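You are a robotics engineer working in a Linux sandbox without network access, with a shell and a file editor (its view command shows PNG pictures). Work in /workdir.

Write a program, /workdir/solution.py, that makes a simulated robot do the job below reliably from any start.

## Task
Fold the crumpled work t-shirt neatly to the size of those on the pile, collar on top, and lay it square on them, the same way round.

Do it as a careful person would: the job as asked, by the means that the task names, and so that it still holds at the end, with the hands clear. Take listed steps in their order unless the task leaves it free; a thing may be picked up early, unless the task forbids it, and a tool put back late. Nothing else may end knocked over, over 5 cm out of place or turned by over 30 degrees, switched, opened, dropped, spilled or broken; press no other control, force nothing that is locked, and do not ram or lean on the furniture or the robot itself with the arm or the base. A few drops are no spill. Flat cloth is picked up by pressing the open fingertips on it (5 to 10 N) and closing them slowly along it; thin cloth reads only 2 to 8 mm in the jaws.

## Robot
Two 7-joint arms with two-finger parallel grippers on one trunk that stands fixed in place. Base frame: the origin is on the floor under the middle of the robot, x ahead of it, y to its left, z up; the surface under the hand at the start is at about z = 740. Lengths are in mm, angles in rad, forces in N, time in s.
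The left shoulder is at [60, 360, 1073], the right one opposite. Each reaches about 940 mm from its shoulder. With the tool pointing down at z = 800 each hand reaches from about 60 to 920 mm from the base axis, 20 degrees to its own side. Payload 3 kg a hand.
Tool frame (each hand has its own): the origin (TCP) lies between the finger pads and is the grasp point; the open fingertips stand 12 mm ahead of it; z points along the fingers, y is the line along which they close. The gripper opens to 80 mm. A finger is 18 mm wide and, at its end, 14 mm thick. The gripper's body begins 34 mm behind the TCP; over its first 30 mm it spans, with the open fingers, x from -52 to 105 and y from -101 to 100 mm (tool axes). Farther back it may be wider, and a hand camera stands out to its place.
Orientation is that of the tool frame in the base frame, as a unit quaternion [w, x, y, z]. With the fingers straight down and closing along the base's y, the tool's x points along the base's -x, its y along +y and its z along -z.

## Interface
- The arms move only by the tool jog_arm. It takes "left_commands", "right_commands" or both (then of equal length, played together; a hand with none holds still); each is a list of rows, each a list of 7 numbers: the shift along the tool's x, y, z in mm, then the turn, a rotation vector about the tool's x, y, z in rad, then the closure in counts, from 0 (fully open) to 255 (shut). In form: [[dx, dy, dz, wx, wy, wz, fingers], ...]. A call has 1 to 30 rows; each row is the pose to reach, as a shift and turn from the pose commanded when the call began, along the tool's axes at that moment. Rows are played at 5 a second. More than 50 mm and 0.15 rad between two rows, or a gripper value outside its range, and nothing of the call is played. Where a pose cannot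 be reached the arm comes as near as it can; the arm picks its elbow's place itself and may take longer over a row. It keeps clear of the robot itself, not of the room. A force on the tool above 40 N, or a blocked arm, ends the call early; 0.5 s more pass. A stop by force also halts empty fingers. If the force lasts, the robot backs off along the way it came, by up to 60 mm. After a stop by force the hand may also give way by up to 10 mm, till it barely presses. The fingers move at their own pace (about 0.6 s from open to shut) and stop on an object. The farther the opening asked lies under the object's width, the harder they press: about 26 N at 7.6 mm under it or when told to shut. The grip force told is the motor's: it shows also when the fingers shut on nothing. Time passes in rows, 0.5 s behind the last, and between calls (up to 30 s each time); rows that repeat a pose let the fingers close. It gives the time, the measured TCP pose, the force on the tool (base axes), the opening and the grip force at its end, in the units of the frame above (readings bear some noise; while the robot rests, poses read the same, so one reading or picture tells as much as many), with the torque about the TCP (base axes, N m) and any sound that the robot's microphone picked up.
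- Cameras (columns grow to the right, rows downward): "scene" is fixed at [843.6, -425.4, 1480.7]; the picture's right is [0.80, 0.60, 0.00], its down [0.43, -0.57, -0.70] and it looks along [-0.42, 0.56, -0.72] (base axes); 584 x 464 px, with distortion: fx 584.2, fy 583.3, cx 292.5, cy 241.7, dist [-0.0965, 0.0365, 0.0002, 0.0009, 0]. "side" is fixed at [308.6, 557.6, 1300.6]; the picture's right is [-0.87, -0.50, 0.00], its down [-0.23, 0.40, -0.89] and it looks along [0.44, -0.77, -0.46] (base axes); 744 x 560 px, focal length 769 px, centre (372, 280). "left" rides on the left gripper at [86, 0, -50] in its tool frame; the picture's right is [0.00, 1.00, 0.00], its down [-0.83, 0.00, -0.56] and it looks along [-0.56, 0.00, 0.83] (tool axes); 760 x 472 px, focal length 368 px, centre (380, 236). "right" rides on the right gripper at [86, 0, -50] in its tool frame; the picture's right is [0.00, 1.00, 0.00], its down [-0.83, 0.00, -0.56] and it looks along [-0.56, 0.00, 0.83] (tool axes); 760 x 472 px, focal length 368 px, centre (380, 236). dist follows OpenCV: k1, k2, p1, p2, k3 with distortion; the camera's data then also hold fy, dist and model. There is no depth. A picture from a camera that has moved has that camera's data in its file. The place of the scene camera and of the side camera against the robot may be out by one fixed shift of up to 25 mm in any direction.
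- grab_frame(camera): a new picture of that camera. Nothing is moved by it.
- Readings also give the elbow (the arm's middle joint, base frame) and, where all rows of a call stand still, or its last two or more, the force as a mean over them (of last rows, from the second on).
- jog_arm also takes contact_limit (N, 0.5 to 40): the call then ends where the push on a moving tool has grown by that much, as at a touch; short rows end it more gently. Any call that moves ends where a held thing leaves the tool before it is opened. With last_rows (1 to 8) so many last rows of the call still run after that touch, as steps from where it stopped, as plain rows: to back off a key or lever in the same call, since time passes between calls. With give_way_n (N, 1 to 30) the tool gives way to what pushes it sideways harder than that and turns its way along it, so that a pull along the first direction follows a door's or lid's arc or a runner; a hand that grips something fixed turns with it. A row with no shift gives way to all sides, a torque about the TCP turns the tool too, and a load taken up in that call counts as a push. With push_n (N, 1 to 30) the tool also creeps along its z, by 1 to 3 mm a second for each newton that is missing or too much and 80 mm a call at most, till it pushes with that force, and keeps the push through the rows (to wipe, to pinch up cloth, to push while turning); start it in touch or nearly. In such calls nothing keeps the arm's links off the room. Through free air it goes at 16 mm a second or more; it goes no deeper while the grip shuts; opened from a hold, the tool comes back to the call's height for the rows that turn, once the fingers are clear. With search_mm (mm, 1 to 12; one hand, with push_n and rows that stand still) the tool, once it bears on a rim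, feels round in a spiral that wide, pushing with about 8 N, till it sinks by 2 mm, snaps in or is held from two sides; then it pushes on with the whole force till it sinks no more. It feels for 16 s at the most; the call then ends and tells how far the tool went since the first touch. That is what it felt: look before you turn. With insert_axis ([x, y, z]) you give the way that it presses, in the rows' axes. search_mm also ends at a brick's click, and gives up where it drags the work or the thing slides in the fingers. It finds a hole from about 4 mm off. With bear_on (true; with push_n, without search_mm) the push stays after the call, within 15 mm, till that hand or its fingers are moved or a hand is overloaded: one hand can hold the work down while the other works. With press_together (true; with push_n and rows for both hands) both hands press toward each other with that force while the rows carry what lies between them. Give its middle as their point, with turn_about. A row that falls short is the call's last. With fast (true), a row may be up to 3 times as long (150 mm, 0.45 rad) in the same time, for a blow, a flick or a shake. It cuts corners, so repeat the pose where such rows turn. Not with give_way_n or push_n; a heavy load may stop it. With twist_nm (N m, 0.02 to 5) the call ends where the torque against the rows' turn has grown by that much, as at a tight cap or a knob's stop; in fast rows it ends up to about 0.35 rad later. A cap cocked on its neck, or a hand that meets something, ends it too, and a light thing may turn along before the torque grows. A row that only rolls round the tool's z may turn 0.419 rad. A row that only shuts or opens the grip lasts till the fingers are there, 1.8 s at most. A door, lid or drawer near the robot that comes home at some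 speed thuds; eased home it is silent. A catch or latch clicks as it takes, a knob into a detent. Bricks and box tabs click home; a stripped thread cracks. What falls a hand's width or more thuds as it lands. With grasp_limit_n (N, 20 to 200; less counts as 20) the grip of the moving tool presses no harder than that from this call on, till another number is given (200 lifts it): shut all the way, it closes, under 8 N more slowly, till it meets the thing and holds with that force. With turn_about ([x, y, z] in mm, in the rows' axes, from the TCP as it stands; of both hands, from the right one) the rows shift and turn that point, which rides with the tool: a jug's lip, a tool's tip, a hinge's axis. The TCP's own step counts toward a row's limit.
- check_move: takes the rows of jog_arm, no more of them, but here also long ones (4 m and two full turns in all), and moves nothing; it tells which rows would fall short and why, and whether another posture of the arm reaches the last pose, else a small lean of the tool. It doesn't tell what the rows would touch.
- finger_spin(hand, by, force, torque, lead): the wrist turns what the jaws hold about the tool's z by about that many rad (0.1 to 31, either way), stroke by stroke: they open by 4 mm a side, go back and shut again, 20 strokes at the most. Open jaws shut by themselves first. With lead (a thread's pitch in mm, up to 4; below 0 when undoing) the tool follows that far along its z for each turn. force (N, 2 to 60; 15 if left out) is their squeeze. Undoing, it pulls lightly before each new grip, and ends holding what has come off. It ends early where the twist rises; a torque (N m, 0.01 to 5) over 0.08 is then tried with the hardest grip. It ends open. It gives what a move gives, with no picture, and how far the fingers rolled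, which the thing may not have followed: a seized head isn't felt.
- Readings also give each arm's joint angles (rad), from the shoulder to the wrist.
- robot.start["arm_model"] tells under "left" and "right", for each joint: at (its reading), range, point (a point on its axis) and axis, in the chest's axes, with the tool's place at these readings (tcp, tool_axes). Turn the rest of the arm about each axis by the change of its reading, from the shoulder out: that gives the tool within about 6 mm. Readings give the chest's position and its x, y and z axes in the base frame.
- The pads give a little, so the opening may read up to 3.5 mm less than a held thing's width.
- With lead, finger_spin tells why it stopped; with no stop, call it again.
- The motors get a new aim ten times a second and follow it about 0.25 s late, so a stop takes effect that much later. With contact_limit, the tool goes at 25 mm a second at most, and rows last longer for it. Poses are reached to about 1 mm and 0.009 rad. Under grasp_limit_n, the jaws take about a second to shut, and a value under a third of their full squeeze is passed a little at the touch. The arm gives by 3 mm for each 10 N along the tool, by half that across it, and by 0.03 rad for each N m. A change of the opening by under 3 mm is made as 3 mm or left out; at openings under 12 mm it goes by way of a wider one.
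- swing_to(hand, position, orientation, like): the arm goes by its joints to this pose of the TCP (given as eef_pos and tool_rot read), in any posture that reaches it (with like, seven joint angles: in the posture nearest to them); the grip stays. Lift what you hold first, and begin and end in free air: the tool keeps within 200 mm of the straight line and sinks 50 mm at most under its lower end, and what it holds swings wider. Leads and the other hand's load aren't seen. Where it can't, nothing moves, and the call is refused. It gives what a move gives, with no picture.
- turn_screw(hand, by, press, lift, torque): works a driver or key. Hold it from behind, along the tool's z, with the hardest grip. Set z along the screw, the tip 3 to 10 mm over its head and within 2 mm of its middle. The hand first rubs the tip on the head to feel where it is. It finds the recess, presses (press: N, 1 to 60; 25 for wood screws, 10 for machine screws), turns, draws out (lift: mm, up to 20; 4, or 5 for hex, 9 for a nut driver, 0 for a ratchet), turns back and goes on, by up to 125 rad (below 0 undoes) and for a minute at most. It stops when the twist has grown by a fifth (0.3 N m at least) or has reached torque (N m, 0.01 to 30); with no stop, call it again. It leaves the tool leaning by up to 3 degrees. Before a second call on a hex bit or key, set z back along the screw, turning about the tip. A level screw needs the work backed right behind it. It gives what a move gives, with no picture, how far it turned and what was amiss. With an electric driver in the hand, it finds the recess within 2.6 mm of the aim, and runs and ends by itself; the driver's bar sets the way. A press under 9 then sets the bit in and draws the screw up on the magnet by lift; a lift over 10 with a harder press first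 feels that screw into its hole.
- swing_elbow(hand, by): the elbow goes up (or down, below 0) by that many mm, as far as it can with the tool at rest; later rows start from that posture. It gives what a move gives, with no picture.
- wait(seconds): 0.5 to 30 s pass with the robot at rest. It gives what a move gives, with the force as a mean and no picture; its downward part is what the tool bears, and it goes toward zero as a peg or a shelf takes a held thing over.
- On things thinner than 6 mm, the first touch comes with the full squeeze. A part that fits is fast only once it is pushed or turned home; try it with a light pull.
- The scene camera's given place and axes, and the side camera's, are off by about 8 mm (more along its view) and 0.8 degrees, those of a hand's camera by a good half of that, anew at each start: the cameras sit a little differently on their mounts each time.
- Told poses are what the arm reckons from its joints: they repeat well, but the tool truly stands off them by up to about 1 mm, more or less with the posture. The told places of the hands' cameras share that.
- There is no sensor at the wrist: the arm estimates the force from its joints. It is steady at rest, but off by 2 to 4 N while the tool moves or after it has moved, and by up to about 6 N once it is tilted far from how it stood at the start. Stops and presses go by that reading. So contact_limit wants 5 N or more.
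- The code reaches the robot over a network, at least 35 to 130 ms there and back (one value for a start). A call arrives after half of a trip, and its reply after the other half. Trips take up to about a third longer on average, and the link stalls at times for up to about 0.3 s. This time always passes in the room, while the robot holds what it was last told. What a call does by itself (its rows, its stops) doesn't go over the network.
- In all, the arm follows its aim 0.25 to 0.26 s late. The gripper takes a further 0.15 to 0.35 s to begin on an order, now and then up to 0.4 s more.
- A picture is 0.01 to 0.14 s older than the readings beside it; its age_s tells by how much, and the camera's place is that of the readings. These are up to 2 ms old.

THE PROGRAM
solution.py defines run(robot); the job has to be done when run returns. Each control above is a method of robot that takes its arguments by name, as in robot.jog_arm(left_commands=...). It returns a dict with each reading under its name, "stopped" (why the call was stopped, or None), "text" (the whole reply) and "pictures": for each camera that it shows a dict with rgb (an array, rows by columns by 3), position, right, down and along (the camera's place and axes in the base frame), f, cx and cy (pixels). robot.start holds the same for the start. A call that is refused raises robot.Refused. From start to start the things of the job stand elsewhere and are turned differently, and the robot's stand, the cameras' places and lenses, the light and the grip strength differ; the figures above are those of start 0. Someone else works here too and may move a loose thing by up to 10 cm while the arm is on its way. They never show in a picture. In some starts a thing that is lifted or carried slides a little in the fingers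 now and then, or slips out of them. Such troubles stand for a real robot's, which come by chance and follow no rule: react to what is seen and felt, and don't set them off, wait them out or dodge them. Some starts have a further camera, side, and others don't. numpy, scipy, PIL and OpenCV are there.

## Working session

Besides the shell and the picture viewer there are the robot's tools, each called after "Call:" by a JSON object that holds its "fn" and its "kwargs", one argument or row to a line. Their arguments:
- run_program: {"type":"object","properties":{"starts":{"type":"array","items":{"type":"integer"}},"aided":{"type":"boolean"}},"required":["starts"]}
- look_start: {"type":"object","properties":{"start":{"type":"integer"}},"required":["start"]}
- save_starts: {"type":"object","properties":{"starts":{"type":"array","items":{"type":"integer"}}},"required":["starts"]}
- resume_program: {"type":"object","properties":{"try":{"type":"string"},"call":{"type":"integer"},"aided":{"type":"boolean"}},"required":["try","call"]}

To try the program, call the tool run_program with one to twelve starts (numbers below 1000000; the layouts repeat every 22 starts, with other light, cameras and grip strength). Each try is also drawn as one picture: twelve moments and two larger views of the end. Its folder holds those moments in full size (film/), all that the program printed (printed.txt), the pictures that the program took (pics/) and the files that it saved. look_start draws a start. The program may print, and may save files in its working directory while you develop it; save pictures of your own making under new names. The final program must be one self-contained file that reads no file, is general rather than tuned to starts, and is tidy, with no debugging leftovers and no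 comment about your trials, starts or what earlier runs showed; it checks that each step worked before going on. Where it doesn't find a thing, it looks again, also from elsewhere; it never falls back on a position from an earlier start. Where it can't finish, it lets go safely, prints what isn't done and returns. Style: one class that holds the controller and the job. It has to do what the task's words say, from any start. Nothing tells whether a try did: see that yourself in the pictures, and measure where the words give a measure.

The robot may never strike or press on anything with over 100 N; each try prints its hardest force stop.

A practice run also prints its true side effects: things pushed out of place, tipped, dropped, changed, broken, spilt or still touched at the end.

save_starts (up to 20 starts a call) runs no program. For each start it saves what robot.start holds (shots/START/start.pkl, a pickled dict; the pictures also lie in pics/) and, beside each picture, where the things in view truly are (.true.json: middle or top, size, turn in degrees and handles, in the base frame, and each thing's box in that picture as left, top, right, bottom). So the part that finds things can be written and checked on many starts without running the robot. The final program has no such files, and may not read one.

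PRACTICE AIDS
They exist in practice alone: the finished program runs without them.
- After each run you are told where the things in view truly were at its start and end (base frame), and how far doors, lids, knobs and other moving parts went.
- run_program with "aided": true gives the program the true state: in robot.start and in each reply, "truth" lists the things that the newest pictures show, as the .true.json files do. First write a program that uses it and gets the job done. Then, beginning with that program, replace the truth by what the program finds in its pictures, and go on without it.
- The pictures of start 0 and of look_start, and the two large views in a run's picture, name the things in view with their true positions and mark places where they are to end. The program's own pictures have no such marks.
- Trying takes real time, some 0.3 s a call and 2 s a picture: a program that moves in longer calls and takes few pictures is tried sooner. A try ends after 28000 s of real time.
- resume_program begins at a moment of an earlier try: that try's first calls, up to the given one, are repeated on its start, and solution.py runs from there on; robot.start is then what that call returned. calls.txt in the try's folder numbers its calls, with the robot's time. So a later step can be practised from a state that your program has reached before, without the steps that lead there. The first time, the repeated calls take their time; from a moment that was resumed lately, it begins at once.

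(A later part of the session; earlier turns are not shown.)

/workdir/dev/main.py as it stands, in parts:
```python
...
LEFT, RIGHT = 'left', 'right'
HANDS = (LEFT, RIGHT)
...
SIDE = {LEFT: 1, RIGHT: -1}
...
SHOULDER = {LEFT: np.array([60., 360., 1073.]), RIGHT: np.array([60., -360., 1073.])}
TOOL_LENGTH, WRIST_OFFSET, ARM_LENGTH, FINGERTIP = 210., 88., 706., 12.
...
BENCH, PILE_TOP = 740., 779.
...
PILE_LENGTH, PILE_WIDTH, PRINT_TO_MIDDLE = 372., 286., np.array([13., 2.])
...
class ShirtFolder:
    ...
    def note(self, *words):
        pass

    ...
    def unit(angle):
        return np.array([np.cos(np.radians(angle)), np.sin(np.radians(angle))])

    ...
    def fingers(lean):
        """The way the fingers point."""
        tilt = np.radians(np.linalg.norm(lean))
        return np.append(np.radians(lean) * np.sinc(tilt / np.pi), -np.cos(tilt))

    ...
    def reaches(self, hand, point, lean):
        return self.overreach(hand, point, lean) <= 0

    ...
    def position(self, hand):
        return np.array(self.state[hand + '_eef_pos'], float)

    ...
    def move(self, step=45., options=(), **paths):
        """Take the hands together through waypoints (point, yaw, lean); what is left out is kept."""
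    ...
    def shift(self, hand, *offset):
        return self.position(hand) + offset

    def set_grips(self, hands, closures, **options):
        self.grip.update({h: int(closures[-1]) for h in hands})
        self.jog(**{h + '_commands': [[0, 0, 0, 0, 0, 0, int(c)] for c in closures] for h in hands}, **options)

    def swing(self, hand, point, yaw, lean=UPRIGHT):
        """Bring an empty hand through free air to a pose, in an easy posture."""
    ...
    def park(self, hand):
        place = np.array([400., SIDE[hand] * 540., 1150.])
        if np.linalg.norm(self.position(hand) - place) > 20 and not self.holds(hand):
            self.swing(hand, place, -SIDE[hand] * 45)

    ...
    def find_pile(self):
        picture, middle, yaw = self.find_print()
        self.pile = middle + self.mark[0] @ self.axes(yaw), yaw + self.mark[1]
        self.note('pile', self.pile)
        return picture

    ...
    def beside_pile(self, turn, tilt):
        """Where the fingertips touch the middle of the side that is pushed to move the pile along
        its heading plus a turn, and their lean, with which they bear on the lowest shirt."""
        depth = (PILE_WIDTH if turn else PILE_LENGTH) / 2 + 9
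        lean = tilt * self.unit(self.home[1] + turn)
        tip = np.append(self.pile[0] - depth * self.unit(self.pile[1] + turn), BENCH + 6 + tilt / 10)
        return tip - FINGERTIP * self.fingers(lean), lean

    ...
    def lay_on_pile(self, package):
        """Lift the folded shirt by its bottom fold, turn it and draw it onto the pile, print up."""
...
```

```bash
cd /workdir; sed -n 470,1000p dev/main.py
```

```text
        return (parts[0], white & parts[0]) if parts else None

    def find_shirt(self, height=BENCH + 5):
        """Look down on the shirt, from elsewhere too if it does not show."""
        for hand, x, y in ((LEFT, 560., 240.), (RIGHT, 540., -100.), (LEFT, 480., 450.)):
            seen = self.see_shirt(self.look(hand, x, y), height)
            if seen is not None:
                return seen
        raise RuntimeError('the shirt was not found')

    def survey(self):
        """Find the pile and the bench's edge, and choose where the shirt is folded."""
        cloth, bench, _ = self.classify(self.find_pile(), BENCH)
        centre, yaw = self.pile
        self.edge = self.extent(ndimage.binary_opening(cloth | bench, iterations=4), 0, centre[1] + 150, 150)[0]
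        self.near = float(np.clip(self.edge - 5, 440, max(480, self.edge - 38)))
        pile_side = centre[1] + (PILE_WIDTH + PILE_LENGTH * abs(self.unit(yaw)[1])) / 2
        left_limit = SHOULDER[LEFT][1] - np.sqrt(860 ** 2 - (self.near + 230 - SHOULDER[LEFT][0]) ** 2)
        self.hem = max(-200., pile_side + 70, left_limit)
        self.note('edge', self.edge, 'near', self.near, 'hem', self.hem)

    # ---------------------------------------------------------------- untangling

    def take_heap(self, end):
        """Take the shirt in the left hand: at its collar's end if that shows, else at the given
        end, which is 1 for the left and -1 for the right."""
        shirt, _ = self.find_shirt(BENCH + 12)
        points = self.outline(shirt)
        tips = self.neck(shirt, 0, 180, 3.5)
        if tips is not None:
            end = -1 if np.mean(tips, 0)[1] < points[:, 1].mean() - 50 else 1
        points = points[(points[:, 0] > self.edge + 15) & (np.linalg.norm(points - SHOULDER[LEFT][:2], axis=1) < 830)]
        tip = self.farthest(points, [0, end])
        spot = self.inside(shirt, tip, 50)
        self.note('heap', end, spot)
        self.pinch({LEFT: (spot, spot - tip, [-90, -180, -45])}, 50., BENCH + 6)

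    def hang_and_trail(self, hand, x, end_y, height):
        """Let the shirt hang from a hand and trail it over the bench, its lowest point last."""
        side, start = SIDE[hand], self.position(hand)
        yaw, top = -side * 90, np.array([x, end_y - side * 430, 1540])
        while not self.reaches(hand, top, self.reaching_lean(hand, top, (60, -side * 25))):
            top += [0, side * 10, -2]
        self.carry(**{hand: [([*start[:2], max(start[2], BENCH + 220)], yaw),
                             ([x, (start[1] + top[1]) / 2, 1300], yaw, (40, 0)), (top, yaw, (60, -side * 25))]})
        self.set_grips([hand], [SHUT] * 3)
        self.carry(35, **{hand: [([x, end_y - side * 130, height + 90], yaw, (45, 0)),
                                 ([x, end_y, height], yaw, (30, 0))]})

    def find_tail(self, hand, x, held_y):
        """The tip of the shirt that trails on the bench towards this hand's side, and a spot just
        inside it. None if the shirt does not come down to the bench."""
        side = SIDE[hand]
        for distance in (375, 495):
            self.swing(hand, [x - 20, held_y + side * distance, 1020], -side * 90, (0, side * 20))
            seen = self.see_shirt(self.picture(hand))
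            if seen is None:
                return None
            tip = self.farthest(self.outline(seen[0]), [0, side])
            self.note('tail', hand, tip)
            if side * (tip[1] - held_y) < distance + 170:
                return (tip, self.inside(seen[0], tip, 27)) if side * (tip[1] - held_y) > 90 else None
        return None

    def take_lowest(self, hand):
        """Take the lowest point of the shirt as it hangs from the other hand."""
        holder, x = OTHER[hand], max(580., self.edge + 90)
        y = 400. if holder == LEFT else self.hem - 40
        for height in (1250., 1040.):
            self.park(hand)
            self.hang_and_trail(holder, x, y, height)
            tail = self.find_tail(hand, x, y)
            if tail is not None:
                tip, spot = tail
                return self.pinch({hand: (spot, spot - tip, -SIDE[hand] * np.array([90, 65, 40]))}, 36.)
        raise RuntimeError('the lowest point of the shirt was not found')

    def lay_diagonal(self):
        """Stretch the shirt between the hands and lay it out; the right hand keeps its corner."""
        self.carry(left=[(self.shift(LEFT, 0, 0, 150),), ([640, self.hem + 610, 1280], -90, (30, 0))],
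                   right=[(self.shift(RIGHT, 0, 0, 150 * (self.position(RIGHT)[2] < 900)),),
                          ([640, self.hem, 1280], 90, (30, 0))])
        y = {RIGHT: self.hem, LEFT: self.hem + self.stretch(730, 30)}
        near = float(np.clip(self.edge - 20, 440, 510))
        for step, *points in ((45, (900, 1270, 60)), (35, (910, 1200, 55), (near + 70, 830, 0), (near, 775, 0))):
            self.carry(step, **{h: [([x, y[h], z], None, (tilt, 0)) for x, z, tilt in points] for h in HANDS})
        self.let_go(LEFT)

    def lay_open(self):
        """Lay the shirt out by a hem corner in the right hand and the opposite sleeve in the left.
        Returns its plan view and its collar tips."""
        for again in (True, False):
            self.lay_diagonal()
            self.swing(LEFT, [560, self.hem + 480, 1280], 0, (-10, 0))
            shirt, _ = self.see_shirt(self.picture(LEFT)) or self.find_shirt()
            tips = self.neck(shirt, 50, 40, 6.)
            if tips is not None and abs(np.linalg.norm(tips[0] - self.position(RIGHT)[:2]) - SHIRT_LENGTH - 22) < 38:
                return shirt, tips
            if self.neck(shirt, -40, 50, 3.5) is not None:
                self.let_go(RIGHT)
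                raise RuntimeError('the shirt lies with its collar to the right')
            if again:
                tip = self.farthest(self.outline(shirt), [1, 1.3])
                spot = self.inside(shirt, tip, 32)
                self.note('sleeve again', tip)
                self.pinch({LEFT: (spot, spot - tip, [-90, -180])})
        raise RuntimeError('the collar does not show on the spread shirt')

    def take_side(self, shirt, tips):
        """Take the shoulder on the side of the held hem corner, and lay the shirt out by both."""
        points = self.outline(shirt)
        for distance in (100, 70, 40):
            point = self.on_shoulder(points, tips, distance)
            spot = self.inside(shirt, point, 52)
            if self.pinch_attitude(LEFT, spot, [0]):
                break
        self.note('shoulder', distance, spot)
        self.pinch({LEFT: (spot, spot - point, [0, -180])}, 50.)
        self.lift_by_side(550)
        self.lay_by_side(self.stretch(625, 20), 68 + .9 * distance, min(self.near + HALF_WIDTH, 600))

    def spread(self, end):
        """From a heap, or from whichever hand still holds the shirt, to the shirt lying flat."""
        if not self.holds(RIGHT):
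            if not self.holds(LEFT):
                self.take_heap(end)
                self.carry(left=[(self.shift(LEFT, 0, 0, 60),)])
                self.survey()
            self.take_lowest(RIGHT)
            self.carry(right=[(self.shift(RIGHT, 0, 0, 120),)])
        self.set_grips([LEFT], [OPEN] * 3)
        self.take_lowest(LEFT)
        self.take_side(*self.lay_open())

    # ---------------------------------------------------------------- folding

    def lift_by_side(self, span):
        """Hang the shirt from a shoulder in the left hand and a hem corner in the right."""
        y = {RIGHT: self.hem + 18, LEFT: self.hem + 18 + span}
        self.carry(**{h: [(self.shift(h, -10, 0, 100),), ([620, y[h], 1150], None, (20, 0)),
                          ([640, y[h], 1370 + 15 * (h == RIGHT)], None, (30, 0))] for h in HANDS})

    def lay_by_side(self, span, shoulder, middle):
        """Draw the hanging shirt flat towards the robot, its middle line to an x, and fold the held
        side back onto it. The left hand holds it as far from its middle line as shoulder says."""
        y = {RIGHT: self.hem + 18, LEFT: self.hem + 18 + span}
        turn = {LEFT: middle - shoulder + 24, RIGHT: middle - SIDE_SEAM + 28}
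        self.carry(35, **{h: [([x, y[h], z + 15 * (h == RIGHT)], None, (tilt, 0))
                              for x, z, tilt in ((880, 1370, 65), (940, 1290, 70))] for h in HANDS})
        self.carry(35, **{h: [([min(940, middle + 300), y[h], 1190], None, (50, 0)),
                              ([turn[h] + 150, y[h], 860], None, UPRIGHT),
                              ([turn[h], y[h], BENCH + 35],)] for h in HANDS})
        back = {h: max(2 * (self.near + 4 - turn[h]), 40) for h in HANDS}
        self.carry(20, **{h: [([turn[h] + share * back[h], y[h], BENCH + 33 + rise * back[h]], None, (tilt, 0))
                              for share, rise, tilt in ((.1, .23, 0), (.47, .36, 0), (.85, .19, -15), (1, 0, -15))]
                          for h in HANDS})
        self.let_go(*HANDS)

    def landmarks(self, shirt):
        """The middle of the neck, and the shoulder, sleeve tip and hem corner on the far side."""
        tips = self.neck(shirt, 90, 30, 5.3)
        if tips is None:
            raise RuntimeError('the collar does not show on the flat shirt')
        points = self.outline(shirt)
        across = (tips[0] - tips[1]) / np.linalg.norm(tips[0] - tips[1])
        down = np.array([across[1], -across[0]])
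        neck = tips[0] - NECK_WIDTH / 2 * across
        shoulder = self.on_shoulder(points, tips, 138)
        hem = self.farthest(points, across + 1.2 * down)
        sleeve = self.farthest(points[(points - neck) @ down < 330], across - .25 * down)
        self.note('marks', neck, self.heading(across), shoulder, sleeve, hem, 'area', self.area(shirt))
        if not (540 < np.linalg.norm(hem - shoulder) < 680 and (hem - neck) @ across > 40):
            raise RuntimeError('the shirt does not lie flat')
        return neck, shoulder, sleeve, hem

    def lies_ready(self, shirt, neck, shoulder, sleeve, hem):
        """Whether the shirt lies smooth and straight, with its near side folded to the right width."""
        near, far = np.transpose([self.extent(shirt, 0, neck[1] - v) for v in (100, 220, 340, 460, 580)]) - neck[0]
        self.note('flat', near, far, sleeve - neck, hem - neck)
        return (115 < -near[:3].min() < 162 and np.ptp(near[:3]) < 22 and near[3:].min() > near[:3].min() - 12
                and np.abs(far[2:] - SIDE_SEAM).max() < 40 and abs(neck[1] - hem[1] - SHIRT_LENGTH - 15) < 45)

    def take_far_side(self, shoulder, hem):
        return self.pinch({LEFT: (shoulder + [-6, -15], [-.4, -1], [0, -180]),
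                           RIGHT: (hem + [-14, 16], [-.4, 1], [0, 180])})

    def turn_face_down(self):
        """Turn the shirt over by its far side until it lies ready, with the print underneath."""
        for turns in range(6):
            shirt, white = self.find_shirt()
            marks = self.landmarks(shirt)
            face_up = self.area(white) > 600
            self.note('white', self.area(white))
            if turns and not face_up and self.lies_ready(shirt, *marks):
                return shirt, *marks
            spots = self.take_far_side(marks[1], marks[3])
            span = np.linalg.norm(spots[LEFT] - spots[RIGHT]) + 25
            self.lift_by_side(span)
            self.lay_by_side(span, 195, min(self.near + HALF_WIDTH, np.inf if face_up else 600))
        raise RuntimeError('the shirt does not come to lie smooth and face down')

    def fold_far_side(self, shirt, neck, shoulder, hem):
        """Fold the far side in, so that the strip has its width and the neck is in its middle.
        Returns the x of the fold."""
        near = self.extent(shirt, 0, neck[1] - 220, 100)[0]
        fold = neck[0] + HALF_WIDTH + .5 * (HALF_WIDTH - (neck[0] - near))
        spots, paths = self.take_far_side(shoulder, hem), {}
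        for hand, middle in ((LEFT, fold + 12), (RIGHT, fold - 2)):
            start = spots[hand] + [0, SIDE[hand] * 14]
            end = np.array([min(2 * middle - start[0], start[0] - 60), start[1]])
            paths[hand] = [(np.append(start, BENCH + 30),),
                           *self.arc(start, end, .35 * (start[0] - end[0]), *self.attitude(hand), -20)]
        self.note('far fold', near, fold, spots, [path[-1][0] for path in paths.values()])
        self.carry(25, **paths)
        self.let_go(*HANDS)
        return fold

    def fold_sleeve(self, fold, neck, sleeve):
        """Draw the far sleeve, which sticks out from the fold, over onto the back."""
        shirt, _ = self.find_shirt()
        points = self.outline(shirt)
        tip = self.farthest(points[points[:, 1] > neck[1] - 330], [1, .2])
        if tip[0] < fold + 25:
            return
        spot = self.inside(shirt, tip, 36)
        spot = self.pinch({LEFT: (spot, [-1, 0], [0, -180])})[LEFT]
        end = np.array([2 * fold - sleeve[0] + 18 + np.linalg.norm(spot - tip), sleeve[1] - 10])
        self.note('sleeve', tip, spot, end)
        self.carry(30, left=self.arc(spot, end, 70, *self.attitude(LEFT), -10))
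        self.let_go(LEFT)

    def fold_hem(self):
        """Bring the hem up to the shoulders."""
        shirt, _ = self.find_shirt(BENCH + 10)
        bottom, top = np.percentile(self.outline(shirt)[:, 1], [0, 100])
        self.note('strip', bottom, top, [self.extent(shirt, 0, top - v) for v in (60, 120, 220, 340, 460, 580)])
        if abs(top - bottom - SHIRT_LENGTH) > 70:
            raise RuntimeError('the shirt did not fold into a strip')
        near, far = self.extent(shirt, 0, bottom + 55)
        x = {LEFT: far - 22, RIGHT: max(near + 22, self.edge + 16)}
        spots = {h: np.array([x[h], self.extent(shirt, 1, x[h])[0] + 22]) for h in HANDS}
        for _ in range(10):
            if self.pinch_attitude(LEFT, spots[LEFT], [-213]):
                break
            spots[LEFT] += [-2, 6]
        spots.update(self.pinch({LEFT: (spots[LEFT], [-.5, 1], [-213])}, 46., BENCH + 4))
        x, y = spots[LEFT]
        self.carry(20, left=[([x - 4, y + 10, BENCH + 45],), ([x - 12, y + 65, BENCH + 65], -190, (0, -22))])
        spots.update(self.pinch({RIGHT: (spots[RIGHT], [.3, 1], [215], 20)}, 46., BENCH + 4))
        fold, paths = top - FOLDED_LENGTH - 17, {}
        for hand, yaw, lean, lead in ((LEFT, -180, (0, -10), 60), (RIGHT, 215, (16, 11), 0)):
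            x, start = spots[hand]
            end = np.array([x, 2 * fold - start, BENCH + 50])
            while not self.reaches(hand, end, self.reaching_lean(hand, end, lean)):
                end += [0, -4, 4]
            paths[hand] = [([x, start + 10 + lead, BENCH + 60],), ([x, start + 90 + .7 * lead, BENCH + 110],),
                           ([x, fold, BENCH + 125],), ([x, end[1] - 70, end[2] + 50], yaw, lean), (end,)]
        self.note('hem fold', spots, fold, [path[-1][0] for path in paths.values()])
        self.carry(30, **paths)
        self.let_go(*HANDS)

    def measure_package(self):
        shirt, _ = self.find_shirt(BENCH + 15)
        fit = self.rectangle(shirt, 90)
        self.note('package', fit, 'fill', self.area(shirt) / (fit[2] * fit[3]))
        if abs(fit[2] - FOLDED_LENGTH) > 45 or abs(fit[3] - 2 * HALF_WIDTH - 10) > 40 or self.area(shirt) < .8 * fit[2] * fit[3]:
            raise RuntimeError('the folded shirt has not the size and shape of those on the pile')
        return fit

    # ---------------------------------------------------------------- the pile

    def beside_pile(self, turn, tilt):
        """Where the fingertips touch the middle of the side that is pushed to move the pile along
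        its heading plus a turn, and their lean, with which they bear on the lowest shirt."""
        depth = (PILE_WIDTH if turn else PILE_LENGTH) / 2 + 9
        lean = tilt * self.unit(self.home[1] + turn)
        tip = np.append(self.pile[0] - depth * self.unit(self.pile[1] + turn), BENCH + 6 + tilt / 10)
        return tip - FINGERTIP * self.fingers(lean), lean

    def shove(self, turn, length):
        """Push the pile by one side, with the open fingertips of the right hand."""
        angle = self.home[1] - 2 + turn
        normal, yaw = np.append(self.unit(angle), 0), angle - 2 * turn
        side, lean = self.beside_pile(turn, 14 if self.loaded else 3)
        path = [side + along * normal for along in np.linspace(-24 - abs(self.pile[1] - self.home[1]), length, 9)]
        for point in path:
            while not self.reaches(RIGHT, point, lean):
                point[:2] -= 2 * self.unit(self.home[1])
        self.note('shove', turn, length, path[0], path[-1])
        self.park(LEFT)
        self.swing(RIGHT, path[0] + [0, 0, 120], yaw, lean)
        self.grip[RIGHT] = 10
        self.move(right=[(path[0] + [0, 0, rise], yaw, lean) for rise in (80, 45, 15, 0)])
        for _ in range(3):
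            ahead = [(point, yaw, lean) for point in path if (point - self.position(RIGHT)) @ normal > 4]
            try:
                if ahead:
                    self.move(12, right=ahead)
                break
            except RuntimeError:
                self.note('jam')
        self.pile = self.pile[0] + max((self.position(RIGHT) - side) @ normal, 0) * normal[:2], self.pile[1]
        self.move(right=[(self.position(RIGHT) - 15 * normal + [0, 0, rise],) for rise in (8, 130)])

    def draw_pile(self, goal):
        """Hold the pile between both hands, as near to its middle as they reach, and slide it."""
        forward = np.append(self.unit(self.pile[1]), 0)
        sides = {h: self.beside_pile(-SIDE[h] * 90, 3) for h in HANDS}
        back = next((back for back in range(30, 150, 10)
                     if all(self.reaches(h, side - (back - 15) * forward, lean) for h, (side, lean) in sides.items())), 150)
        outward, paths = {h: np.append(self.unit(self.pile[1] + SIDE[h] * 90), 0) for h in HANDS}, {}
        for hand, (side, lean) in sides.items():
            paths[hand] = [(side - back * forward + 14 * outward[hand] + [0, 0, rise],
                            self.pile[1] - SIDE[hand] * 90, lean) for rise in (120, 80, 45, 15, 0)]
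            self.swing(hand, *paths[hand][0])
            self.grip[hand] = 10
        self.move(**{h: paths[h][1:] for h in HANDS})
        squeeze = {'push_n': 12, 'press_together': True}
        self.note('draw', goal, back)
        try:
            self.set_grips(HANDS, [10] * 8, **squeeze)
            self.move(12, squeeze, **{h: [(self.shift(h, *(goal - self.pile[0]), 0),)] for h in HANDS})
        except RuntimeError:
            self.note('jam')
        self.move(**{h: [(self.position(h) + 14 * outward[h] + [0, 0, rise],) for rise in (3, 130)] for h in HANDS})

    def fetch_pile(self, package):
        """Slide the pile to where both hands reach it, clear of the folded shirt."""
        self.find_pile()
        self.home = self.home or self.pile
        for _ in range(6):
            centre, yaw = self.pile
            clear = package[0][1] - (package[2] + PILE_WIDTH + PILE_LENGTH * abs(self.unit(yaw)[1])) / 2 - 60
            y = min(-130., clear)
            corner = [PILE_LENGTH / 2 + 5, PILE_WIDTH / 2 - 5] @ self.axes(yaw) - SHOULDER[LEFT][:2]
            x = min(np.sqrt(895 ** 2 - (corner[1] + y) ** 2) - corner[0], 700.)
            if centre[1] < y - 20:
                self.shove(90, (y - centre[1]) / self.unit(yaw)[0])
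            elif centre[0] > x + 12:
                self.draw_pile(np.array([x - 8, y]))
            else:
                return
            self.find_pile()
        raise RuntimeError('the pile did not slide within reach of both hands')

    def return_pile(self):
        """Slide the pile back to where it belongs."""
        for _ in range(6):
            ahead, left = self.axes(self.home[1] - 2) @ (self.home[0] - self.pile[0])
            if abs(left) > 14:
                self.shove(np.sign(left) * 90, abs(left))
            elif ahead > 14:
                self.shove(0, ahead)
            else:
                break
            self.find_pile()
        self.note('returned', self.pile, self.home)
        if np.linalg.norm(self.home[0] - self.pile[0]) > 40:
            raise RuntimeError('the pile did not slide back to its place')
        self.home = None

    def lay_on_pile(self, package):
        """Lift the folded shirt by its bottom fold, turn it and draw it onto the pile, print up."""
        centre, turned, length, width = package
        up, across, inset = self.unit(turned), self.unit(turned - 90), 20
        middle = centre - (length / 2 - inset) * up
        offset = {LEFT: width / 2 - 22, RIGHT: max(22 - width / 2, self.edge + 14 - middle[0])}
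        self.pinch({LEFT: (middle + offset[LEFT] * across, up, [turned - 269], -10),
                    RIGHT: (middle + offset[RIGHT] * across, up, [turned - 70], 20)}, 56., BENCH + 8)

        def both(*points):
            return {hand: [(np.append(spot + offset[hand] * self.unit(angle), z), yaw + share * angle, lean)
                           for spot, z, angle, *leans in points for lean in [leans[hand == RIGHT]]]
                    for hand, yaw, share in ((LEFT, -179, 1), (RIGHT, 20, .78))}

        goal, yaw = self.pile
        forward, angle, high = self.unit(yaw), turned - 90, PILE_TOP + FOLDED_LENGTH + 65
        self.carry(30, **both((middle + 8 * up, BENCH + 60, angle, (-8, 0), (19, 8)),
                              (middle + 40 * up, BENCH + 160, angle, (-5, 0), (17, 17)),
                              (middle + 100 * up, BENCH + 310, angle + 10, UPRIGHT, (14, 23)),
                              (middle + 120 * up, high, angle + 25, UPRIGHT, (12, 20))))
        goal = goal + 16 * self.unit(yaw + 90)
        far, near = goal + (PILE_LENGTH / 2 + 5) * forward, goal - (PILE_LENGTH / 2 - inset - 3) * forward
        self.carry(35, **both((np.array([600, 150]), high, 60, UPRIGHT, (5, 9)),
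                              (np.array([650, goal[1]]), high, 90 + yaw, (10, -5), (10, 0)),
                              (far, high, 90 + yaw, (35, -10), (35, 0))))
        self.set_grips(HANDS, [SHUT] * 5)
        self.carry(25, **both((far, PILE_TOP + FOLDED_LENGTH + 5, 90 + yaw, (35, -10), (35, 0)),
                              (near + 40 * forward, PILE_TOP + 60, 90 + yaw, UPRIGHT, UPRIGHT),
                              (near, PILE_TOP + 35, 90 + yaw, UPRIGHT, UPRIGHT)))
        self.loaded = True
        self.let_go(*HANDS)

    def check_stack(self):
        """How the shirt lies on the pile. From now on its print tells where the pile is."""
        picture, middle, yaw = self.find_print()
        self.mark = self.axes(yaw) @ (self.pile[0] - middle), self.pile[1] - yaw
        cloth = self.classify(picture, PILE_TOP + 12)[0]
        part = max(self.parts(cloth), key=lambda part: (part & self.footprint(0)).sum())
        local = (self.outline(part) - self.pile[0]) @ self.axes(self.pile[1]).T
        half = np.array([PILE_LENGTH, PILE_WIDTH]) / 2
        self.note('stack', self.mark, 'over', -local.min(0) - half, local.max(0) - half)

    # ---------------------------------------------------------------- the job

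    def report(self, trouble):
        print(f"{self.state['clock']:.0f} s: {trouble}")

    def free_hands(self, keep=None):
        """After a mishap: open the hands and lift them clear, but for one that keeps its hold."""
        for hand in HANDS:
            if hand != keep:
                try:
                    self.set_grips([hand], [OPEN] * 3)
                    if self.position(hand)[2] < 900:
                        self.move(**{hand: [(self.shift(hand, 0, 0, 130),)]})
                    self.park(hand)
                except RuntimeError as trouble:
                    self.report(trouble)

    def put_down(self):
        """Trail whatever is still held onto the free part of the bench, and free the hands."""
        hand = next((h for h in HANDS if self.holds(h) and self.position(h)[2] > 830), None)
        self.free_hands(hand)
        if hand is not None:
            x, y = max(580., self.edge + 130), 120. if self.home is not None else self.hem + 120
            try:
                self.move(**{hand: [([x, min(y + 300, 420 if hand == LEFT else 180), 1300], -SIDE[hand] * 90, (30, 0)),
                                    ([x, y, 820], None, UPRIGHT)]})
            except RuntimeError as trouble:
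                self.report(trouble)
            self.free_hands()

    def prepare(self):
        """Look the bench over, and learn the errors of the hand cameras."""
        self.survey()
        self.calibrate(RIGHT, self.pile[0], PILE_TOP)
        tip = self.farthest(self.outline(self.find_shirt(BENCH + 12)[0]), [0, 1])
        self.calibrate(LEFT, tip - [0, 60], BENCH + 12)

    def open_out(self):
        """Spread the shirt and turn it face down, going on from whatever hold a mishap leaves."""
        for tries in itertools.count(1):
            try:
                if not tries > 1 or any(map(self.holds, HANDS)) or not self.lies_flat():
                    self.spread(-1 if tries % 4 == 0 else 1)
                return self.turn_face_down()
            except RuntimeError as trouble:
                if self.state['clock'] > PATIENCE:
                    raise
                self.report(trouble)
            if tries % 3:
                self.free_hands(next((h for h in (RIGHT, LEFT) if self.holds(h)), None))
            else:
                self.put_down()

    def lies_flat(self):
        try:
            return bool(self.landmarks(self.find_shirt()[0]))
        except RuntimeError:
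            return False

    def fold_and_stack(self):
        shirt, neck, shoulder, sleeve, hem = self.open_out()
        self.fold_sleeve(self.fold_far_side(shirt, neck, shoulder, hem), neck, sleeve)
        self.fold_hem()
        package = self.measure_package()
        self.fetch_pile(package)
        self.lay_on_pile(self.measure_package())
        self.check_stack()

    def run(self):
        stacked = False
        try:
            self.prepare()
            while not stacked and self.state['clock'] < PATIENCE:
                try:
                    self.fold_and_stack()
                    stacked = True
                except RuntimeError as trouble:
                    self.report(trouble)
                    self.put_down()
                if self.home is not None:
                    self.return_pile()
        except RuntimeError as trouble:
            self.report(trouble)
        self.free_hands()
        if not stacked:
            print('Not done: the shirt does not lie neatly folded on the pile.')
        if self.home is not None:
            print('Not done: the pile is not back in its place.')


def run(robot):
    ShirtFolder(robot).run()
```

```bash
cd /workdir; for s in 6 7 8 15 10; do echo "== $s"; grep -v '^[0-9]*   [.TP] ' runs/064_start$s/log.txt | cut -c1-200 | head -70; done; cat dev/hook.py; cat dev/p6.py; cat dev/mk.sh
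```

```text
== 6
5 pile [[822 -452] 1.7]
5 edge 582 near 544 hem -119
12 bias right [5 -8] 0.01
24 bias left [2 1] 0.01
30 pile [[813 -444] 1.56]
37 neck [3.5 None]
37 heap 1 [733 370]
62 pile [[813 -445] 1.49]
62 shove 90 315 [797 -622 758] [820 -282 758]
77 pile [[817 -130] 2.66]
85 draw [692 -130] 60
102 pile [[738 -126] 3.64]
110 draw [692 -130] 30
122 pile [[708 -128] 4.31]
122 shove -90 316 [695 54 759] [693 -289 759]
138 pile [[700 -438] -0.5]
138 shove 0 113 [476 -436 759] [615 -437 759]
146 jam
147 jam
148 jam
152 pile [[765 -436] 0.36]
152 shove 0 48 [542 -437 759] [615 -438 759]
160 jam
161 jam
162 jam
166 pile [[802 -437] -0.14]
166 returned [[802 -437] -0.14] [[813 -445] 1.49]
== 7
5 pile [[603 -510] -4.28]
5 edge 376 near 440 hem -200
13 bias right [-8 0] 0.01
24 bias left [-1 -0] 0.01
29 pile [[610 -510] -4.52]
34 neck [3.5 None]
34 heap 1 [699 289]
62 pile [[610 -510] -4.34]
62 shove 90 381 [596 -686 758] [640 -283 758]
76 jam
80 pile [[651 -132] -3.15]
80 shove -90 380 [663 48 759] [618 -355 759]
98 pile [[610 -504] -4.91]
98 returned [[610 -504] -4.91] [[610 -510] -4.34]
== 8
5 pile [[752 -448] -10.36]
5 edge 478 near 473 hem -200
12 bias right [-4 2] 0.01
24 bias left [-9 -3] 0.01
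30 pile [[758 -449] -10.15]
36 neck [3.5 None]
36 heap 1 [706 314]
65 pile [[758 -449] -10.28]
65 shove 90 324 [725 -623 758] [800 -282 758]
81 pile [[829 -133] -10.04]
89 draw [647 -130] 100
104 pile [[665 -135] -9.57]
104 shove -90 287 [694 42 759] [630 -263 759]
119 pile [[596 -410] -13.15]
119 shove 0 167 [377 -359 759] [566 -400 759]
126 jam
128 jam
128 jam
134 pile [[651 -418] -11.83]
134 shove 0 111 [432 -372 759] [566 -401 759]
140 jam
142 jam
143 jam
147 pile [[678 -424] -12.53]
147 shove 0 84 [459 -375 759] [566 -399 759]
154 jam
155 jam
156 jam
161 pile [[696 -428] -12.52]
161 shove 0 65 [477 -380 759] [566 -399 759]
167 jam
168 jam
169 jam
174 pile [[715 -431] -12.77]
174 shove 0 46 [496 -382 759] [567 -397 759]
180 jam
181 jam
182 jam
187 pile [[733 -435] -13.01]
187 returned [[733 -435] -13.01] [[758 -449] -10.28]
== 15
5 pile [[798 -408] 7.76]
5 edge 480 near 475 hem -170
12 bias right [1 -2] 0
24 bias left [-2 -0] 0
29 pile [[801 -409] 7.84]
36 neck [3.5 None]
36 heap 1 [679 391]
60 pile [[801 -408] 7.81]
60 shove 90 281 [808 -586 758] [793 -280 758]
77 pile [[773 -127] 8.79]
86 draw [692 -130] 30
97 pile [[722 -123] 9.52]
105 draw [692 -130] 30
116 pile [[697 -128] 10.4]
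116 shove -90 290 [667 51 759] [699 -264 759]
132 pile [[719 -411] 5.47]
132 shove 0 82 [496 -433 759] [603 -422 759]
139 jam
140 jam
141 jam
147 pile [[742 -408] 6.33]
147 shove 0 58 [520 -432 759] [604 -424 759]
154 jam
155 jam
156 jam
163 pile [[790 -405] 6.12]
163 returned [[790 -405] 6.12] [[801 -408] 7.81]
== 10
5 pile [[760 -612] 0.05]
5 edge 484 near 479 hem -200
12 bias right [1 -2] 0.01
25 bias left [-5 1] 0.01
31 pile [[761 -612] -0.26]
37 neck [3.5 None]
37 heap 1 [652 168]
62 pile [[762 -612] -0.21]
62 shove 90 482 [710 -789 758] [780 -283 758]
81 pile [[787 -132] 0.16]
88 draw [684 -130] 30
102 pile [[728 -135] 0.8]
110 draw [687 -130] 30
120 pile [[693 -131] 0.74]
120 shove -90 478 [692 49 759] [672 -454 759]
139 pile [[669 -603] -3.09]
139 shove 0 93 [444 -592 759] [564 -596 759]
145 jam
146 jam
147 jam
153 pile [[682 -603] -2.61]
153 shove 0 80 [458 -593 759] [564 -598 759]
160 jam
161 jam
162 jam
167 pile [[714 -605] -2.52]
167 shove 0 48 [490 -596 759] [564 -599 759]
173 jam
174 jam
175 jam
180 pile [[733 -608] -2.82]
180 shove 0 29 [509 -597 759] [564 -599 759]
187 jam
188 jam
189 jam
193 pile [[756 -610] -2.63]
193 returned [[756 -610] -2.63] [[762 -612] -0.21]


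# ---- development harness
import time, traceback
class Dev(ShirtFolder):
    limit=760
    def __init__(s, robot):
        s.f=open('log.txt','w'); s.t0=time.time(); s.calls=0
        super().__init__(robot)
        for h in HANDS:
            if s.width(h)<15: s.grip[h]=255
    def fmt(s,v):
        if isinstance(v,(np.ndarray,list,tuple)): return '['+' '.join(s.fmt(x) for x in v)+']'
        if isinstance(v,dict): return '{'+' '.join(f'{k}:{s.fmt(x)}' for k,x in v.items())+'}'
        if isinstance(v,(float,np.floating)): return f'{v:.0f}' if abs(v)>=20 else f'{v:.2f}'.rstrip('0').rstrip('.')
        return str(v)
    def note(s,*w): print(f"{s.state['clock']:.0f}",*[s.fmt(x) for x in w],file=s.f,flush=True)
    def jog(s,**k):
        import sys
        if s.state['clock']>s.limit: raise TimeoutError('dev limit')
        try: super().jog(**k)
        finally:
            r=s.state; f=sys._getframe(1)
            while f.f_code.co_name in ('move','carry','set_grips','press','tension'): f=f.f_back
            short=[l[:150] for l in r['text'].splitlines() if 'out of reach' in l or 'short' in l]
            s.note('  .',f.f_code.co_name,*[f"{h[0]}:{s.fmt(r[h+'_eef_pos'])} F{[round(v) for v in r[h+'_ft_force']]} w{r[h+'_grip_width']}" for h in HANDS],r['stopped'] or '',*short)
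    def report(s,t): s.note('TROUBLE',str(t)[:140])
class Tap:
    def __init__(s,robot): s.r=robot; s.d=None
    def __getattr__(s,n): return getattr(s.r,n)
    def grab_frame(s,camera):
        r=s.r.grab_frame(camera=camera); d=s.d; d.calls+=1
        for t in r.get('truth',[]):
            if 'own_corners' in t: d.note('  T',d.calls,t['own_corners'],'neck',t['neck'],'open',t['lies_open'],'top',t['top_z'],'box',t['corners'] if t['lies_open']<.5 else '')
            elif 'folded' in t['name'] and d.home is not None: d.note('  P',t['centre'],t['yaw'],t['foot_top_z'])
        return r
def run(robot):
    tap=Tap(robot); d=tap.d=Dev(tap)
    try: plan(d); print('ok',round(d.state['clock']),round(time.time()-d.t0))
    except Exception as e:
        traceback.print_exc(file=d.f); print('EXC',round(d.state['clock']),repr(e)[:150])
    d.f.close()
def plan(d): d.run()
def plan(d):
    d.prepare(); d.find_pile()
    d.take_heap(1)
    d.carry(left=[(d.shift(LEFT,0,0,200),),([600,250,1400],-90,(40,0)),([600,480,1200],-90,(20,0)),([560,480,900],-90,(0,0))])
    d.free_hands()
    see=d.see_print
    def sp(p):
        l=d.loaded; d.loaded=False; r=see(p); d.loaded=l; return r
    d.see_print=sp
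    d.fetch_pile((np.array([577,298.]),90,345,286))
    d.loaded=True
    d.return_pile(); d.free_hands()
#!/bin/bash
# usage: mk.sh [plan.py]
cd /workdir; cat dev/main.py dev/hook.py ${1:+dev/lib.py} $1 > solution.py; python3 -c "import ast;ast.parse(open('solution.py').read())" && echo built
```

```bash
cd /workdir; awk '$1>=79 && $1<=150' runs/064_start0/log.txt | cut -c1-250 | head -90; cat runs/064_start0/printed.txt | tail; ls runs/064_start0 runs/064_start0/film
```

```text
79   T 10 [[559 242 746] [653 368 743] [566 411 806] [605 408 741]] neck [581 494 822] open 0.13 top 911 box [[667 511 758] [545 546 758] [516 266 732] [613 259 749]]
79 pile [[823 -131] -1.68]
88   . draw_pile l:[758 38 758] F[-1, -2, -1] w76.8 r:[750 -296 759] F[-1, 0, 0] w76.8 
88 draw [677 -130] 70
90   . draw_pile l:[758 21 758] F[-2, 12, 1] w77.6 r:[751 -280 759] F[0, -9, -1] w77.2 
93   . draw_pile l:[613 20 756] F[-2, 13, 0] w76.8 r:[604 -279 758] F[1, -12, -3] w77.2 
94   . draw_pile l:[612 28 888] F[-1, 1, -1] w76.8 r:[603 -289 889] F[0, 1, 1] w76.8 
100   T 11 [[559 242 746] [653 368 743] [566 411 806] [605 408 741]] neck [581 494 822] open 0.13 top 911 box [[667 511 758] [545 546 758] [516 266 732] [613 259 749]]
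103   T 12 [[559 242 746] [653 368 743] [566 411 806] [605 408 741]] neck [581 494 822] open 0.13 top 911 box [[667 511 758] [545 546 758] [516 266 732] [613 259 749]]
103 pile [[714 -133] -1.8]
111   . draw_pile l:[689 34 758] F[-1, 2, -2] w76.8 r:[678 -298 758] F[0, 0, 0] w76.8 
111 draw [677 -130] 30
113   . draw_pile l:[690 18.3 757] F[0, 12, -1] w77.2 r:[679 -283 759] F[-1, -11, 0] w76.8 
115   . draw_pile l:[654 21 758] F[1, 11, -2] w76.8 r:[642 -279 758] F[0, -13, -1] w76.8 
116   . draw_pile l:[653 30 888] F[1, 1, -1] w76.8 r:[642 -288 888] F[0, 0, -1] w76.8 
123   T 13 [[559 242 746] [653 368 743] [566 411 806] [605 408 741]] neck [581 494 822] open 0.13 top 911 box [[667 511 758] [545 546 758] [516 266 732] [613 259 749]]
123 pile [[681 -129] -1.67]
123 shove -90 352 [688 50 759] [658 -325 759]
127   . shove l:[400 540 1150] F[-1, 0, 0] w76.8 r:[688 50 759] F[0, 1, -1] w76.8 
133   . shove l:[401 540 1150] F[-2, 0, -1] w76.8 r:[659 -301 758] F[0, 3, -1] w76.8 
134   . shove l:[400 540 1150] F[-2, -1, -1] w76.8 r:[659 -325 759] F[1, 3, 0] w76.8 
136   . shove l:[401 540 1150] F[-2, -1, -2] w76.8 r:[660 -310 889] F[0, 1, -2] w76.8 
138   T 14 [[559 242 746] [653 368 743] [566 411 806] [605 408 741]] neck [581 494 822] open 0.13 top 911 box [[667 511 758] [545 546 758] [516 266 732] [613 259 749]]
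138 pile [[648 -474] -5.19]
138 shove 0 146 [425 -454 759] [597 -467 759]
142   . shove l:[401 540 1150] F[-1, 0, -1] w76.8 r:[424 -454 759] F[0, -2, 0] w76.8 
145   . shove l:[400 540 1150] F[-2, -1, -1] w76.8 r:[506 -460 762] F[-1, -1, 0] w76.8 stopped in row 10 (right hand): the force on the tool passed its limit at 40 N (the readings are from after the stop); the commanded pose is now the measured one
145 jam
146   . shove l:[400 540 1150] F[-1, -2, 0] w76.8 r:[513 -461 762] F[0, -1, -1] w76.8 stopped in row 3 (right hand): the force on the tool passed its limit at 40 N (the readings are from after the stop); the commanded pose is now the measured one
146 jam
147   . shove l:[401 540 1150] F[-2, -1, -1] w76.8 r:[522 -462 764] F[1, 0, 0] w76.8 stopped in row 3 (right hand): the force on the tool passed its limit at 40 N (the readings are from after the stop); the commanded pose is now the measured one
147 jam
148   . shove l:[401 540 1150] F[0, 0, 0] w76.8 r:[505 -460 893] F[0, -1, -1] w76.8 
ok 196 330
runs/064_start0:
calls.txt
film
film.png
log.txt
pics
printed.txt
solution.py

runs/064_start0/film:
00_0s.png
01_14s.png
02_33s.png
03_45s.png
04_65s.png
05_79s.png
06_100s.png
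07_113s.png
08_134s.png
09_152s.png
10_179s.png
11_196s.png
```

```bash
cd /workdir; cp dev/main.py dev/main_v5.py; python3 - <<'E'
s=open('dev/main.py').read()
a=s.index("    def beside_pile(self, turn, tilt):"); b=s.index("    def lay_on_pile(self, package):")
new='''    def beside_pile(self, turn):
        """The pose in which the fingertips touch the middle of the side that is pushed to move the
        pile along its heading plus a turn. They lean so as to bear on the lowest shirt alone."""
        depth, tilt = (PILE_WIDTH if turn else PILE_LENGTH) / 2 + 9, 14 if self.loaded else 3
        lean = tilt * self.unit(self.pile[1] + turn)
        tip = np.append(self.pile[0] - depth * self.unit(self.pile[1] + turn), BENCH + 6 + tilt / 10)
        return tip - FINGERTIP * self.fingers(lean), lean

    def shove(self, turn, length):
        """Push the pile by one side, with the open fingertips of the right hand."""
        angle = self.home[1] - 2 + turn
        normal, yaw = np.append(self.unit(angle), 0), angle - 2 * turn
        side, lean = self.beside_pile(turn)
        path = [side + along * normal for along in np.linspace(-24 - abs(self.pile[1] - self.home[1]), length, 9)]
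        for point in path:
            while not self.reaches(RIGHT, point, lean):
                point[:2] -= 2 * self.unit(self.home[1])
        self.note('shove', turn, length, path[0], path[-1])
        self.park(LEFT)
        self.swing(RIGHT, path[0] + [0, 0, 120], yaw, lean)
        self.grip[RIGHT] = 10
        self.move(right=[(path[0] + [0, 0, rise], yaw, lean) for rise in (80, 45, 15, 0)])
        for _ in range(3):
            ahead = [(point, yaw, lean) for point in path if (point - self.position(RIGHT)) @ normal > 4]
            try:
                if ahead:
                    self.move(12, right=ahead)
                break
            except RuntimeError:
                self.note('jam')
        self.pile = self.pile[0] + max((self.position(RIGHT) - side) @ normal, 0) * normal[:2], self.pile[1]
        self.move(right=[(self.position(RIGHT) - 15 * normal + [0, 0, rise],) for rise in (8, 130)])

    def hold_for(self, goal):
        """How far short of its middle both hands can hold the pile all the way to a goal, or None."""
        forward, way = np.append(self.unit(self.pile[1]), 0), np.append(goal - self.pile[0], 0)
        sides = {h: self.beside_pile(-SIDE[h] * 90) for h in HANDS}
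        return next((back for back in range(30, 131, 10)
                     if all(self.reaches(h, side + share * way - (back - 15) * forward, lean)
                            for h, (side, lean) in sides.items() for share in (0, 1))), None)

    def slide_pile(self, goal):
        """Hold the pile between the open fingertips of both hands, and slide it to a goal."""
        back = (self.hold_for(goal) or 130) * np.append(self.unit(self.pile[1]), 0)
        outward, paths = {h: np.append(self.unit(self.pile[1] + SIDE[h] * 90), 0) for h in HANDS}, {}
        for hand in HANDS:
            side, lean = self.beside_pile(-SIDE[hand] * 90)
            paths[hand] = [(side - back + 18 * outward[hand] + [0, 0, rise], self.pile[1] - SIDE[hand] * 90, lean)
                           for rise in (120, 80, 45, 15, 0)]
            self.swing(hand, *paths[hand][0])
            self.grip[hand] = 10
        self.move(**{h: paths[h][1:] for h in HANDS})
        squeeze = {'push_n': 18, 'press_together': True}
        self.note('slide', goal, back)
        try:
            self.set_grips(HANDS, [10] * 10, **squeeze)
            self.move(10, squeeze, **{h: [(self.shift(h, *(goal - self.pile[0]), 0),)] for h in HANDS})
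            self.pile = goal, self.pile[1]
        except RuntimeError:
            self.note('jam')
        self.move(**{h: [(self.position(h) + 16 * outward[h] + [0, 0, rise],) for rise in (3, 130)] for h in HANDS})

    def fetch_pile(self, package):
        """Slide the pile to where both hands reach it, clear of the folded shirt."""
        self.find_pile()
        self.home = self.home or self.pile
        for _ in range(6):
            centre, yaw = self.pile
            clear = package[0][1] - (package[2] + PILE_WIDTH + PILE_LENGTH * abs(self.unit(yaw)[1])) / 2 - 60
            y = min(-130., clear)
            corner = [PILE_LENGTH / 2 + 5, PILE_WIDTH / 2 - 5] @ self.axes(yaw) - SHOULDER[LEFT][:2]
            x = min(np.sqrt(895 ** 2 - (corner[1] + y) ** 2) - corner[0], 700.)
            if centre[1] < y - 20:
                self.shove(90, (y - centre[1]) / self.unit(yaw)[0])
            elif centre[0] > x + 12:
                self.slide_pile(np.array([x - 12, y]))
            else:
                return
            self.find_pile()
        raise RuntimeError('the pile did not slide within reach of both hands')

    def return_pile(self):
        """Slide the pile back: between both hands as far as the left one reaches, then sideways."""
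        axes = self.axes(self.home[1] - 2)
        for _ in range(6):
            ahead, left = axes @ (self.home[0] - self.pile[0])
            goals = (self.home[0] + [10, short] @ axes for short in np.arange(0, 20 - left, 20))
            goal = next((goal for goal in goals if self.hold_for(goal)), None)
            if ahead > 18 and goal is not None:
                self.slide_pile(goal)
            elif abs(left) > 18:
                self.shove(np.sign(left) * 90, abs(left))
            elif ahead > 30:
                self.shove(0, ahead)
            else:
                break
            self.find_pile()
        self.note('returned', self.pile, self.home)
        if np.linalg.norm(self.home[0] - self.pile[0]) > 40:
            raise RuntimeError('the pile did not slide back to its place')
        self.home = None

'''
open('dev/main.py','w').write(s[:a]+new+s[b:])
p=open('dev/p6.py').read().replace("([560,480,900]","([max(560,d.edge+120),480,900]").replace("[600,250,1400]","[max(600,d.edge+100),250,1400]").replace("[600,480,1200]","[max(600,d.edge+120),480,1200]")
open('dev/p6.py','w').write(p)
E
dev/mk.sh dev/p6.py
```

```text
built
```

Call:
{"fn": "run_program", "kwargs": {
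  "starts": [0,6,14,8,15,10,3,21],
  "aided": true
}}

```text
start 0: the program ran to its end; ended at 142 s after 65 calls; force stops 0; side effects: none; picture: runs/065_start0/film.png
truly, at the start (base frame, mm): blue work t-shirt middle [704.0, 23.0, 752.0], its own corners (two of the hem, then the upper outer ends) [[614.0, -223.0, 741.0], [780.0, -123.0, 742.0], [794.0, 165.0, 744.0], [648.0, -180.0, 741.0]], the middle of its top edge [828.0, 139.0, 742.0], 33% lying open; folded work t-shirt middle [790.0, -491.0, 769.0], turned -93.0 degrees
truly, at the end (base frame, mm): blue work t-shirt middle [657.0, 429.0, 780.0], its own corners (two of the hem, then the upper outer ends) [[598.0, 218.0, 742.0], [715.0, 376.0, 741.0], [671.0, 403.0, 804.0], [609.0, 416.0, 741.0]], the middle of its top edge [708.0, 474.0, 776.0], 17% lying open
ok 142 444

start 6: the program ran to its end; ended at 142 s after 65 calls; force stops 0; side effects: none; picture: runs/065_start6/film.png
truly, at the start (base frame, mm): blue work t-shirt middle [764.0, 100.0, 752.0], its own corners (two of the hem, then the upper outer ends) [[731.0, -160.0, 741.0], [871.0, -25.0, 742.0], [820.0, 258.0, 744.0], [756.0, -111.0, 741.0]], the middle of its top edge [858.0, 241.0, 742.0], 33% lying open; folded work t-shirt middle [816.0, -445.0, 769.0], turned -89.0 degrees; folded work t-shirt middle [822.0, -453.0, 749.0], turned -91.0 degrees
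truly, at the end (base frame, mm): blue work t-shirt middle [694.0, 431.0, 776.0], its own corners (two of the hem, then the upper outer ends) [[638.0, 236.0, 742.0], [748.0, 362.0, 752.0], [731.0, 427.0, 787.0], [656.0, 397.0, 741.0]], the middle of its top edge [754.0, 474.0, 773.0], 16% lying open
ok 142 495

start 14: the program ran to its end; ended at 145 s after 66 calls; force stops 0; side effects: none; picture: runs/065_start14/film.png
truly, at the start (base frame, mm): blue work t-shirt middle [688.0, -14.0, 752.0], its own corners (two of the hem, then the upper outer ends) [[669.0, -276.0, 741.0], [802.0, -133.0, 742.0], [735.0, 147.0, 744.0], [691.0, -225.0, 741.0]], the middle of its top edge [775.0, 132.0, 742.0], 33% lying open; folded work t-shirt middle [821.0, -526.0, 769.0], turned -92.0 degrees
truly, at the end (base frame, mm): blue work t-shirt middle [647.0, 429.0, 785.0], its own corners (two of the hem, then the upper outer ends) [[621.0, 234.0, 742.0], [741.0, 412.0, 741.0], [655.0, 442.0, 810.0], [592.0, 416.0, 741.0]], the middle of its top edge [697.0, 495.0, 778.0], 17% lying open
ok 145 456

start 8: the program ran to its end; ended at 140 s after 65 calls; force stops 0; side effects: none; picture: runs/065_start8/film.png
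truly, at the start (base frame, mm): blue work t-shirt middle [716.0, 44.0, 752.0], its own corners (two of the hem, then the upper outer ends) [[660.0, -212.0, 741.0], [812.0, -90.0, 742.0], [786.0, 197.0, 744.0], [689.0, -165.0, 741.0]], the middle of its top edge [823.0, 176.0, 742.0], 33% lying open; folded work t-shirt middle [759.0, -448.0, 769.0], turned -100.0 degrees; folded work t-shirt middle [762.0, -457.0, 749.0], turned -102.0 degrees
truly, at the end (base frame, mm): blue work t-shirt middle [583.0, 440.0, 783.0], its own corners (two of the hem, then the upper outer ends) [[526.0, 230.0, 743.0], [675.0, 396.0, 742.0], [591.0, 447.0, 788.0], [604.0, 412.0, 741.0]], the middle of its top edge [612.0, 476.0, 780.0], 16% lying open
ok 140 431

start 15: the program ran to its end; ended at 143 s after 65 calls; force stops 0; side effects: none; picture: runs/065_start15/film.png
truly, at the start (base frame, mm): blue work t-shirt middle [655.0, 116.0, 752.0], its own corners (two of the hem, then the upper outer ends) [[566.0, -131.0, 741.0], [732.0, -29.0, 742.0], [744.0, 258.0, 744.0], [601.0, -88.0, 741.0]], the middle of its top edge [778.0, 233.0, 742.0], 33% lying open; folded work t-shirt middle [800.0, -410.0, 769.0], turned -82.0 degrees; folded work t-shirt middle [805.0, -410.0, 749.0], turned -85.0 degrees
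truly, at the end (base frame, mm): blue work t-shirt middle [597.0, 435.0, 773.0], its own corners (two of the hem, then the upper outer ends) [[582.0, 214.0, 742.0], [629.0, 353.0, 746.0], [637.0, 393.0, 792.0], [649.0, 414.0, 741.0]], the middle of its top edge [633.0, 465.0, 778.0], 17% lying open
ok 143 498

start 10: the program ran to its end; ended at 147 s after 66 calls; force stops 0; side effects: none; picture: runs/065_start10/film.png
truly, at the start (base frame, mm): blue work t-shirt middle [702.0, -96.0, 752.0], its own corners (two of the hem, then the upper outer ends) [[687.0, -358.0, 741.0], [818.0, -214.0, 742.0], [748.0, 66.0, 744.0], [708.0, -307.0, 741.0]], the middle of its top edge [788.0, 51.0, 742.0], 33% lying open
truly, at the end (base frame, mm): blue work t-shirt middle [599.0, 438.0, 780.0], its own corners (two of the hem, then the upper outer ends) [[566.0, 239.0, 742.0], [671.0, 388.0, 744.0], [637.0, 413.0, 812.0], [568.0, 400.0, 741.0]], the middle of its top edge [646.0, 510.0, 768.0], 16% lying open
ok 147 448

start 3: the program ran to its end; ended at 139 s after 65 calls; force stops 0; side effects: none; picture: runs/065_start3/film.png
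truly, at the start (base frame, mm): blue work t-shirt middle [671.0, 53.0, 752.0], its own corners (two of the hem, then the upper outer ends) [[589.0, -196.0, 741.0], [753.0, -90.0, 742.0], [756.0, 198.0, 744.0], [623.0, -152.0, 741.0]], the middle of its top edge [791.0, 174.0, 742.0], 33% lying open; folded work t-shirt middle [754.0, -516.0, 769.0], turned -89.0 degrees; folded work t-shirt middle [760.0, -523.0, 749.0], turned -91.0 degrees
truly, at the end (base frame, mm): blue work t-shirt middle [600.0, 430.0, 788.0], its own corners (two of the hem, then the upper outer ends) [[564.0, 198.0, 747.0], [669.0, 396.0, 742.0], [627.0, 403.0, 814.0], [580.0, 409.0, 741.0]], the middle of its top edge [662.0, 501.0, 765.0], 16% lying open
ok 139 437

start 21: the program ran to its end; ended at 148 s after 65 calls; force stops 0; side effects: none; picture: runs/065_start21/film.png
truly, at the start (base frame, mm): blue work t-shirt middle [669.0, 83.0, 752.0], its own corners (two of the hem, then the upper outer ends) [[588.0, -166.0, 741.0], [751.0, -59.0, 742.0], [754.0, 229.0, 744.0], [621.0, -122.0, 741.0]], the middle of its top edge [788.0, 204.0, 742.0], 33% lying open; folded work t-shirt middle [785.0, -447.0, 769.0], turned -91.0 degrees; folded work t-shirt middle [790.0, -457.0, 749.0], turned -94.0 degrees
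truly, at the end (base frame, mm): blue work t-shirt middle [584.0, 446.0, 778.0], its own corners (two of the hem, then the upper outer ends) [[522.0, 250.0, 742.0], [622.0, 368.0, 742.0], [603.0, 421.0, 770.0], [571.0, 435.0, 741.0]], the middle of its top edge [625.0, 455.0, 762.0], 15% lying open
ok 148 472
```

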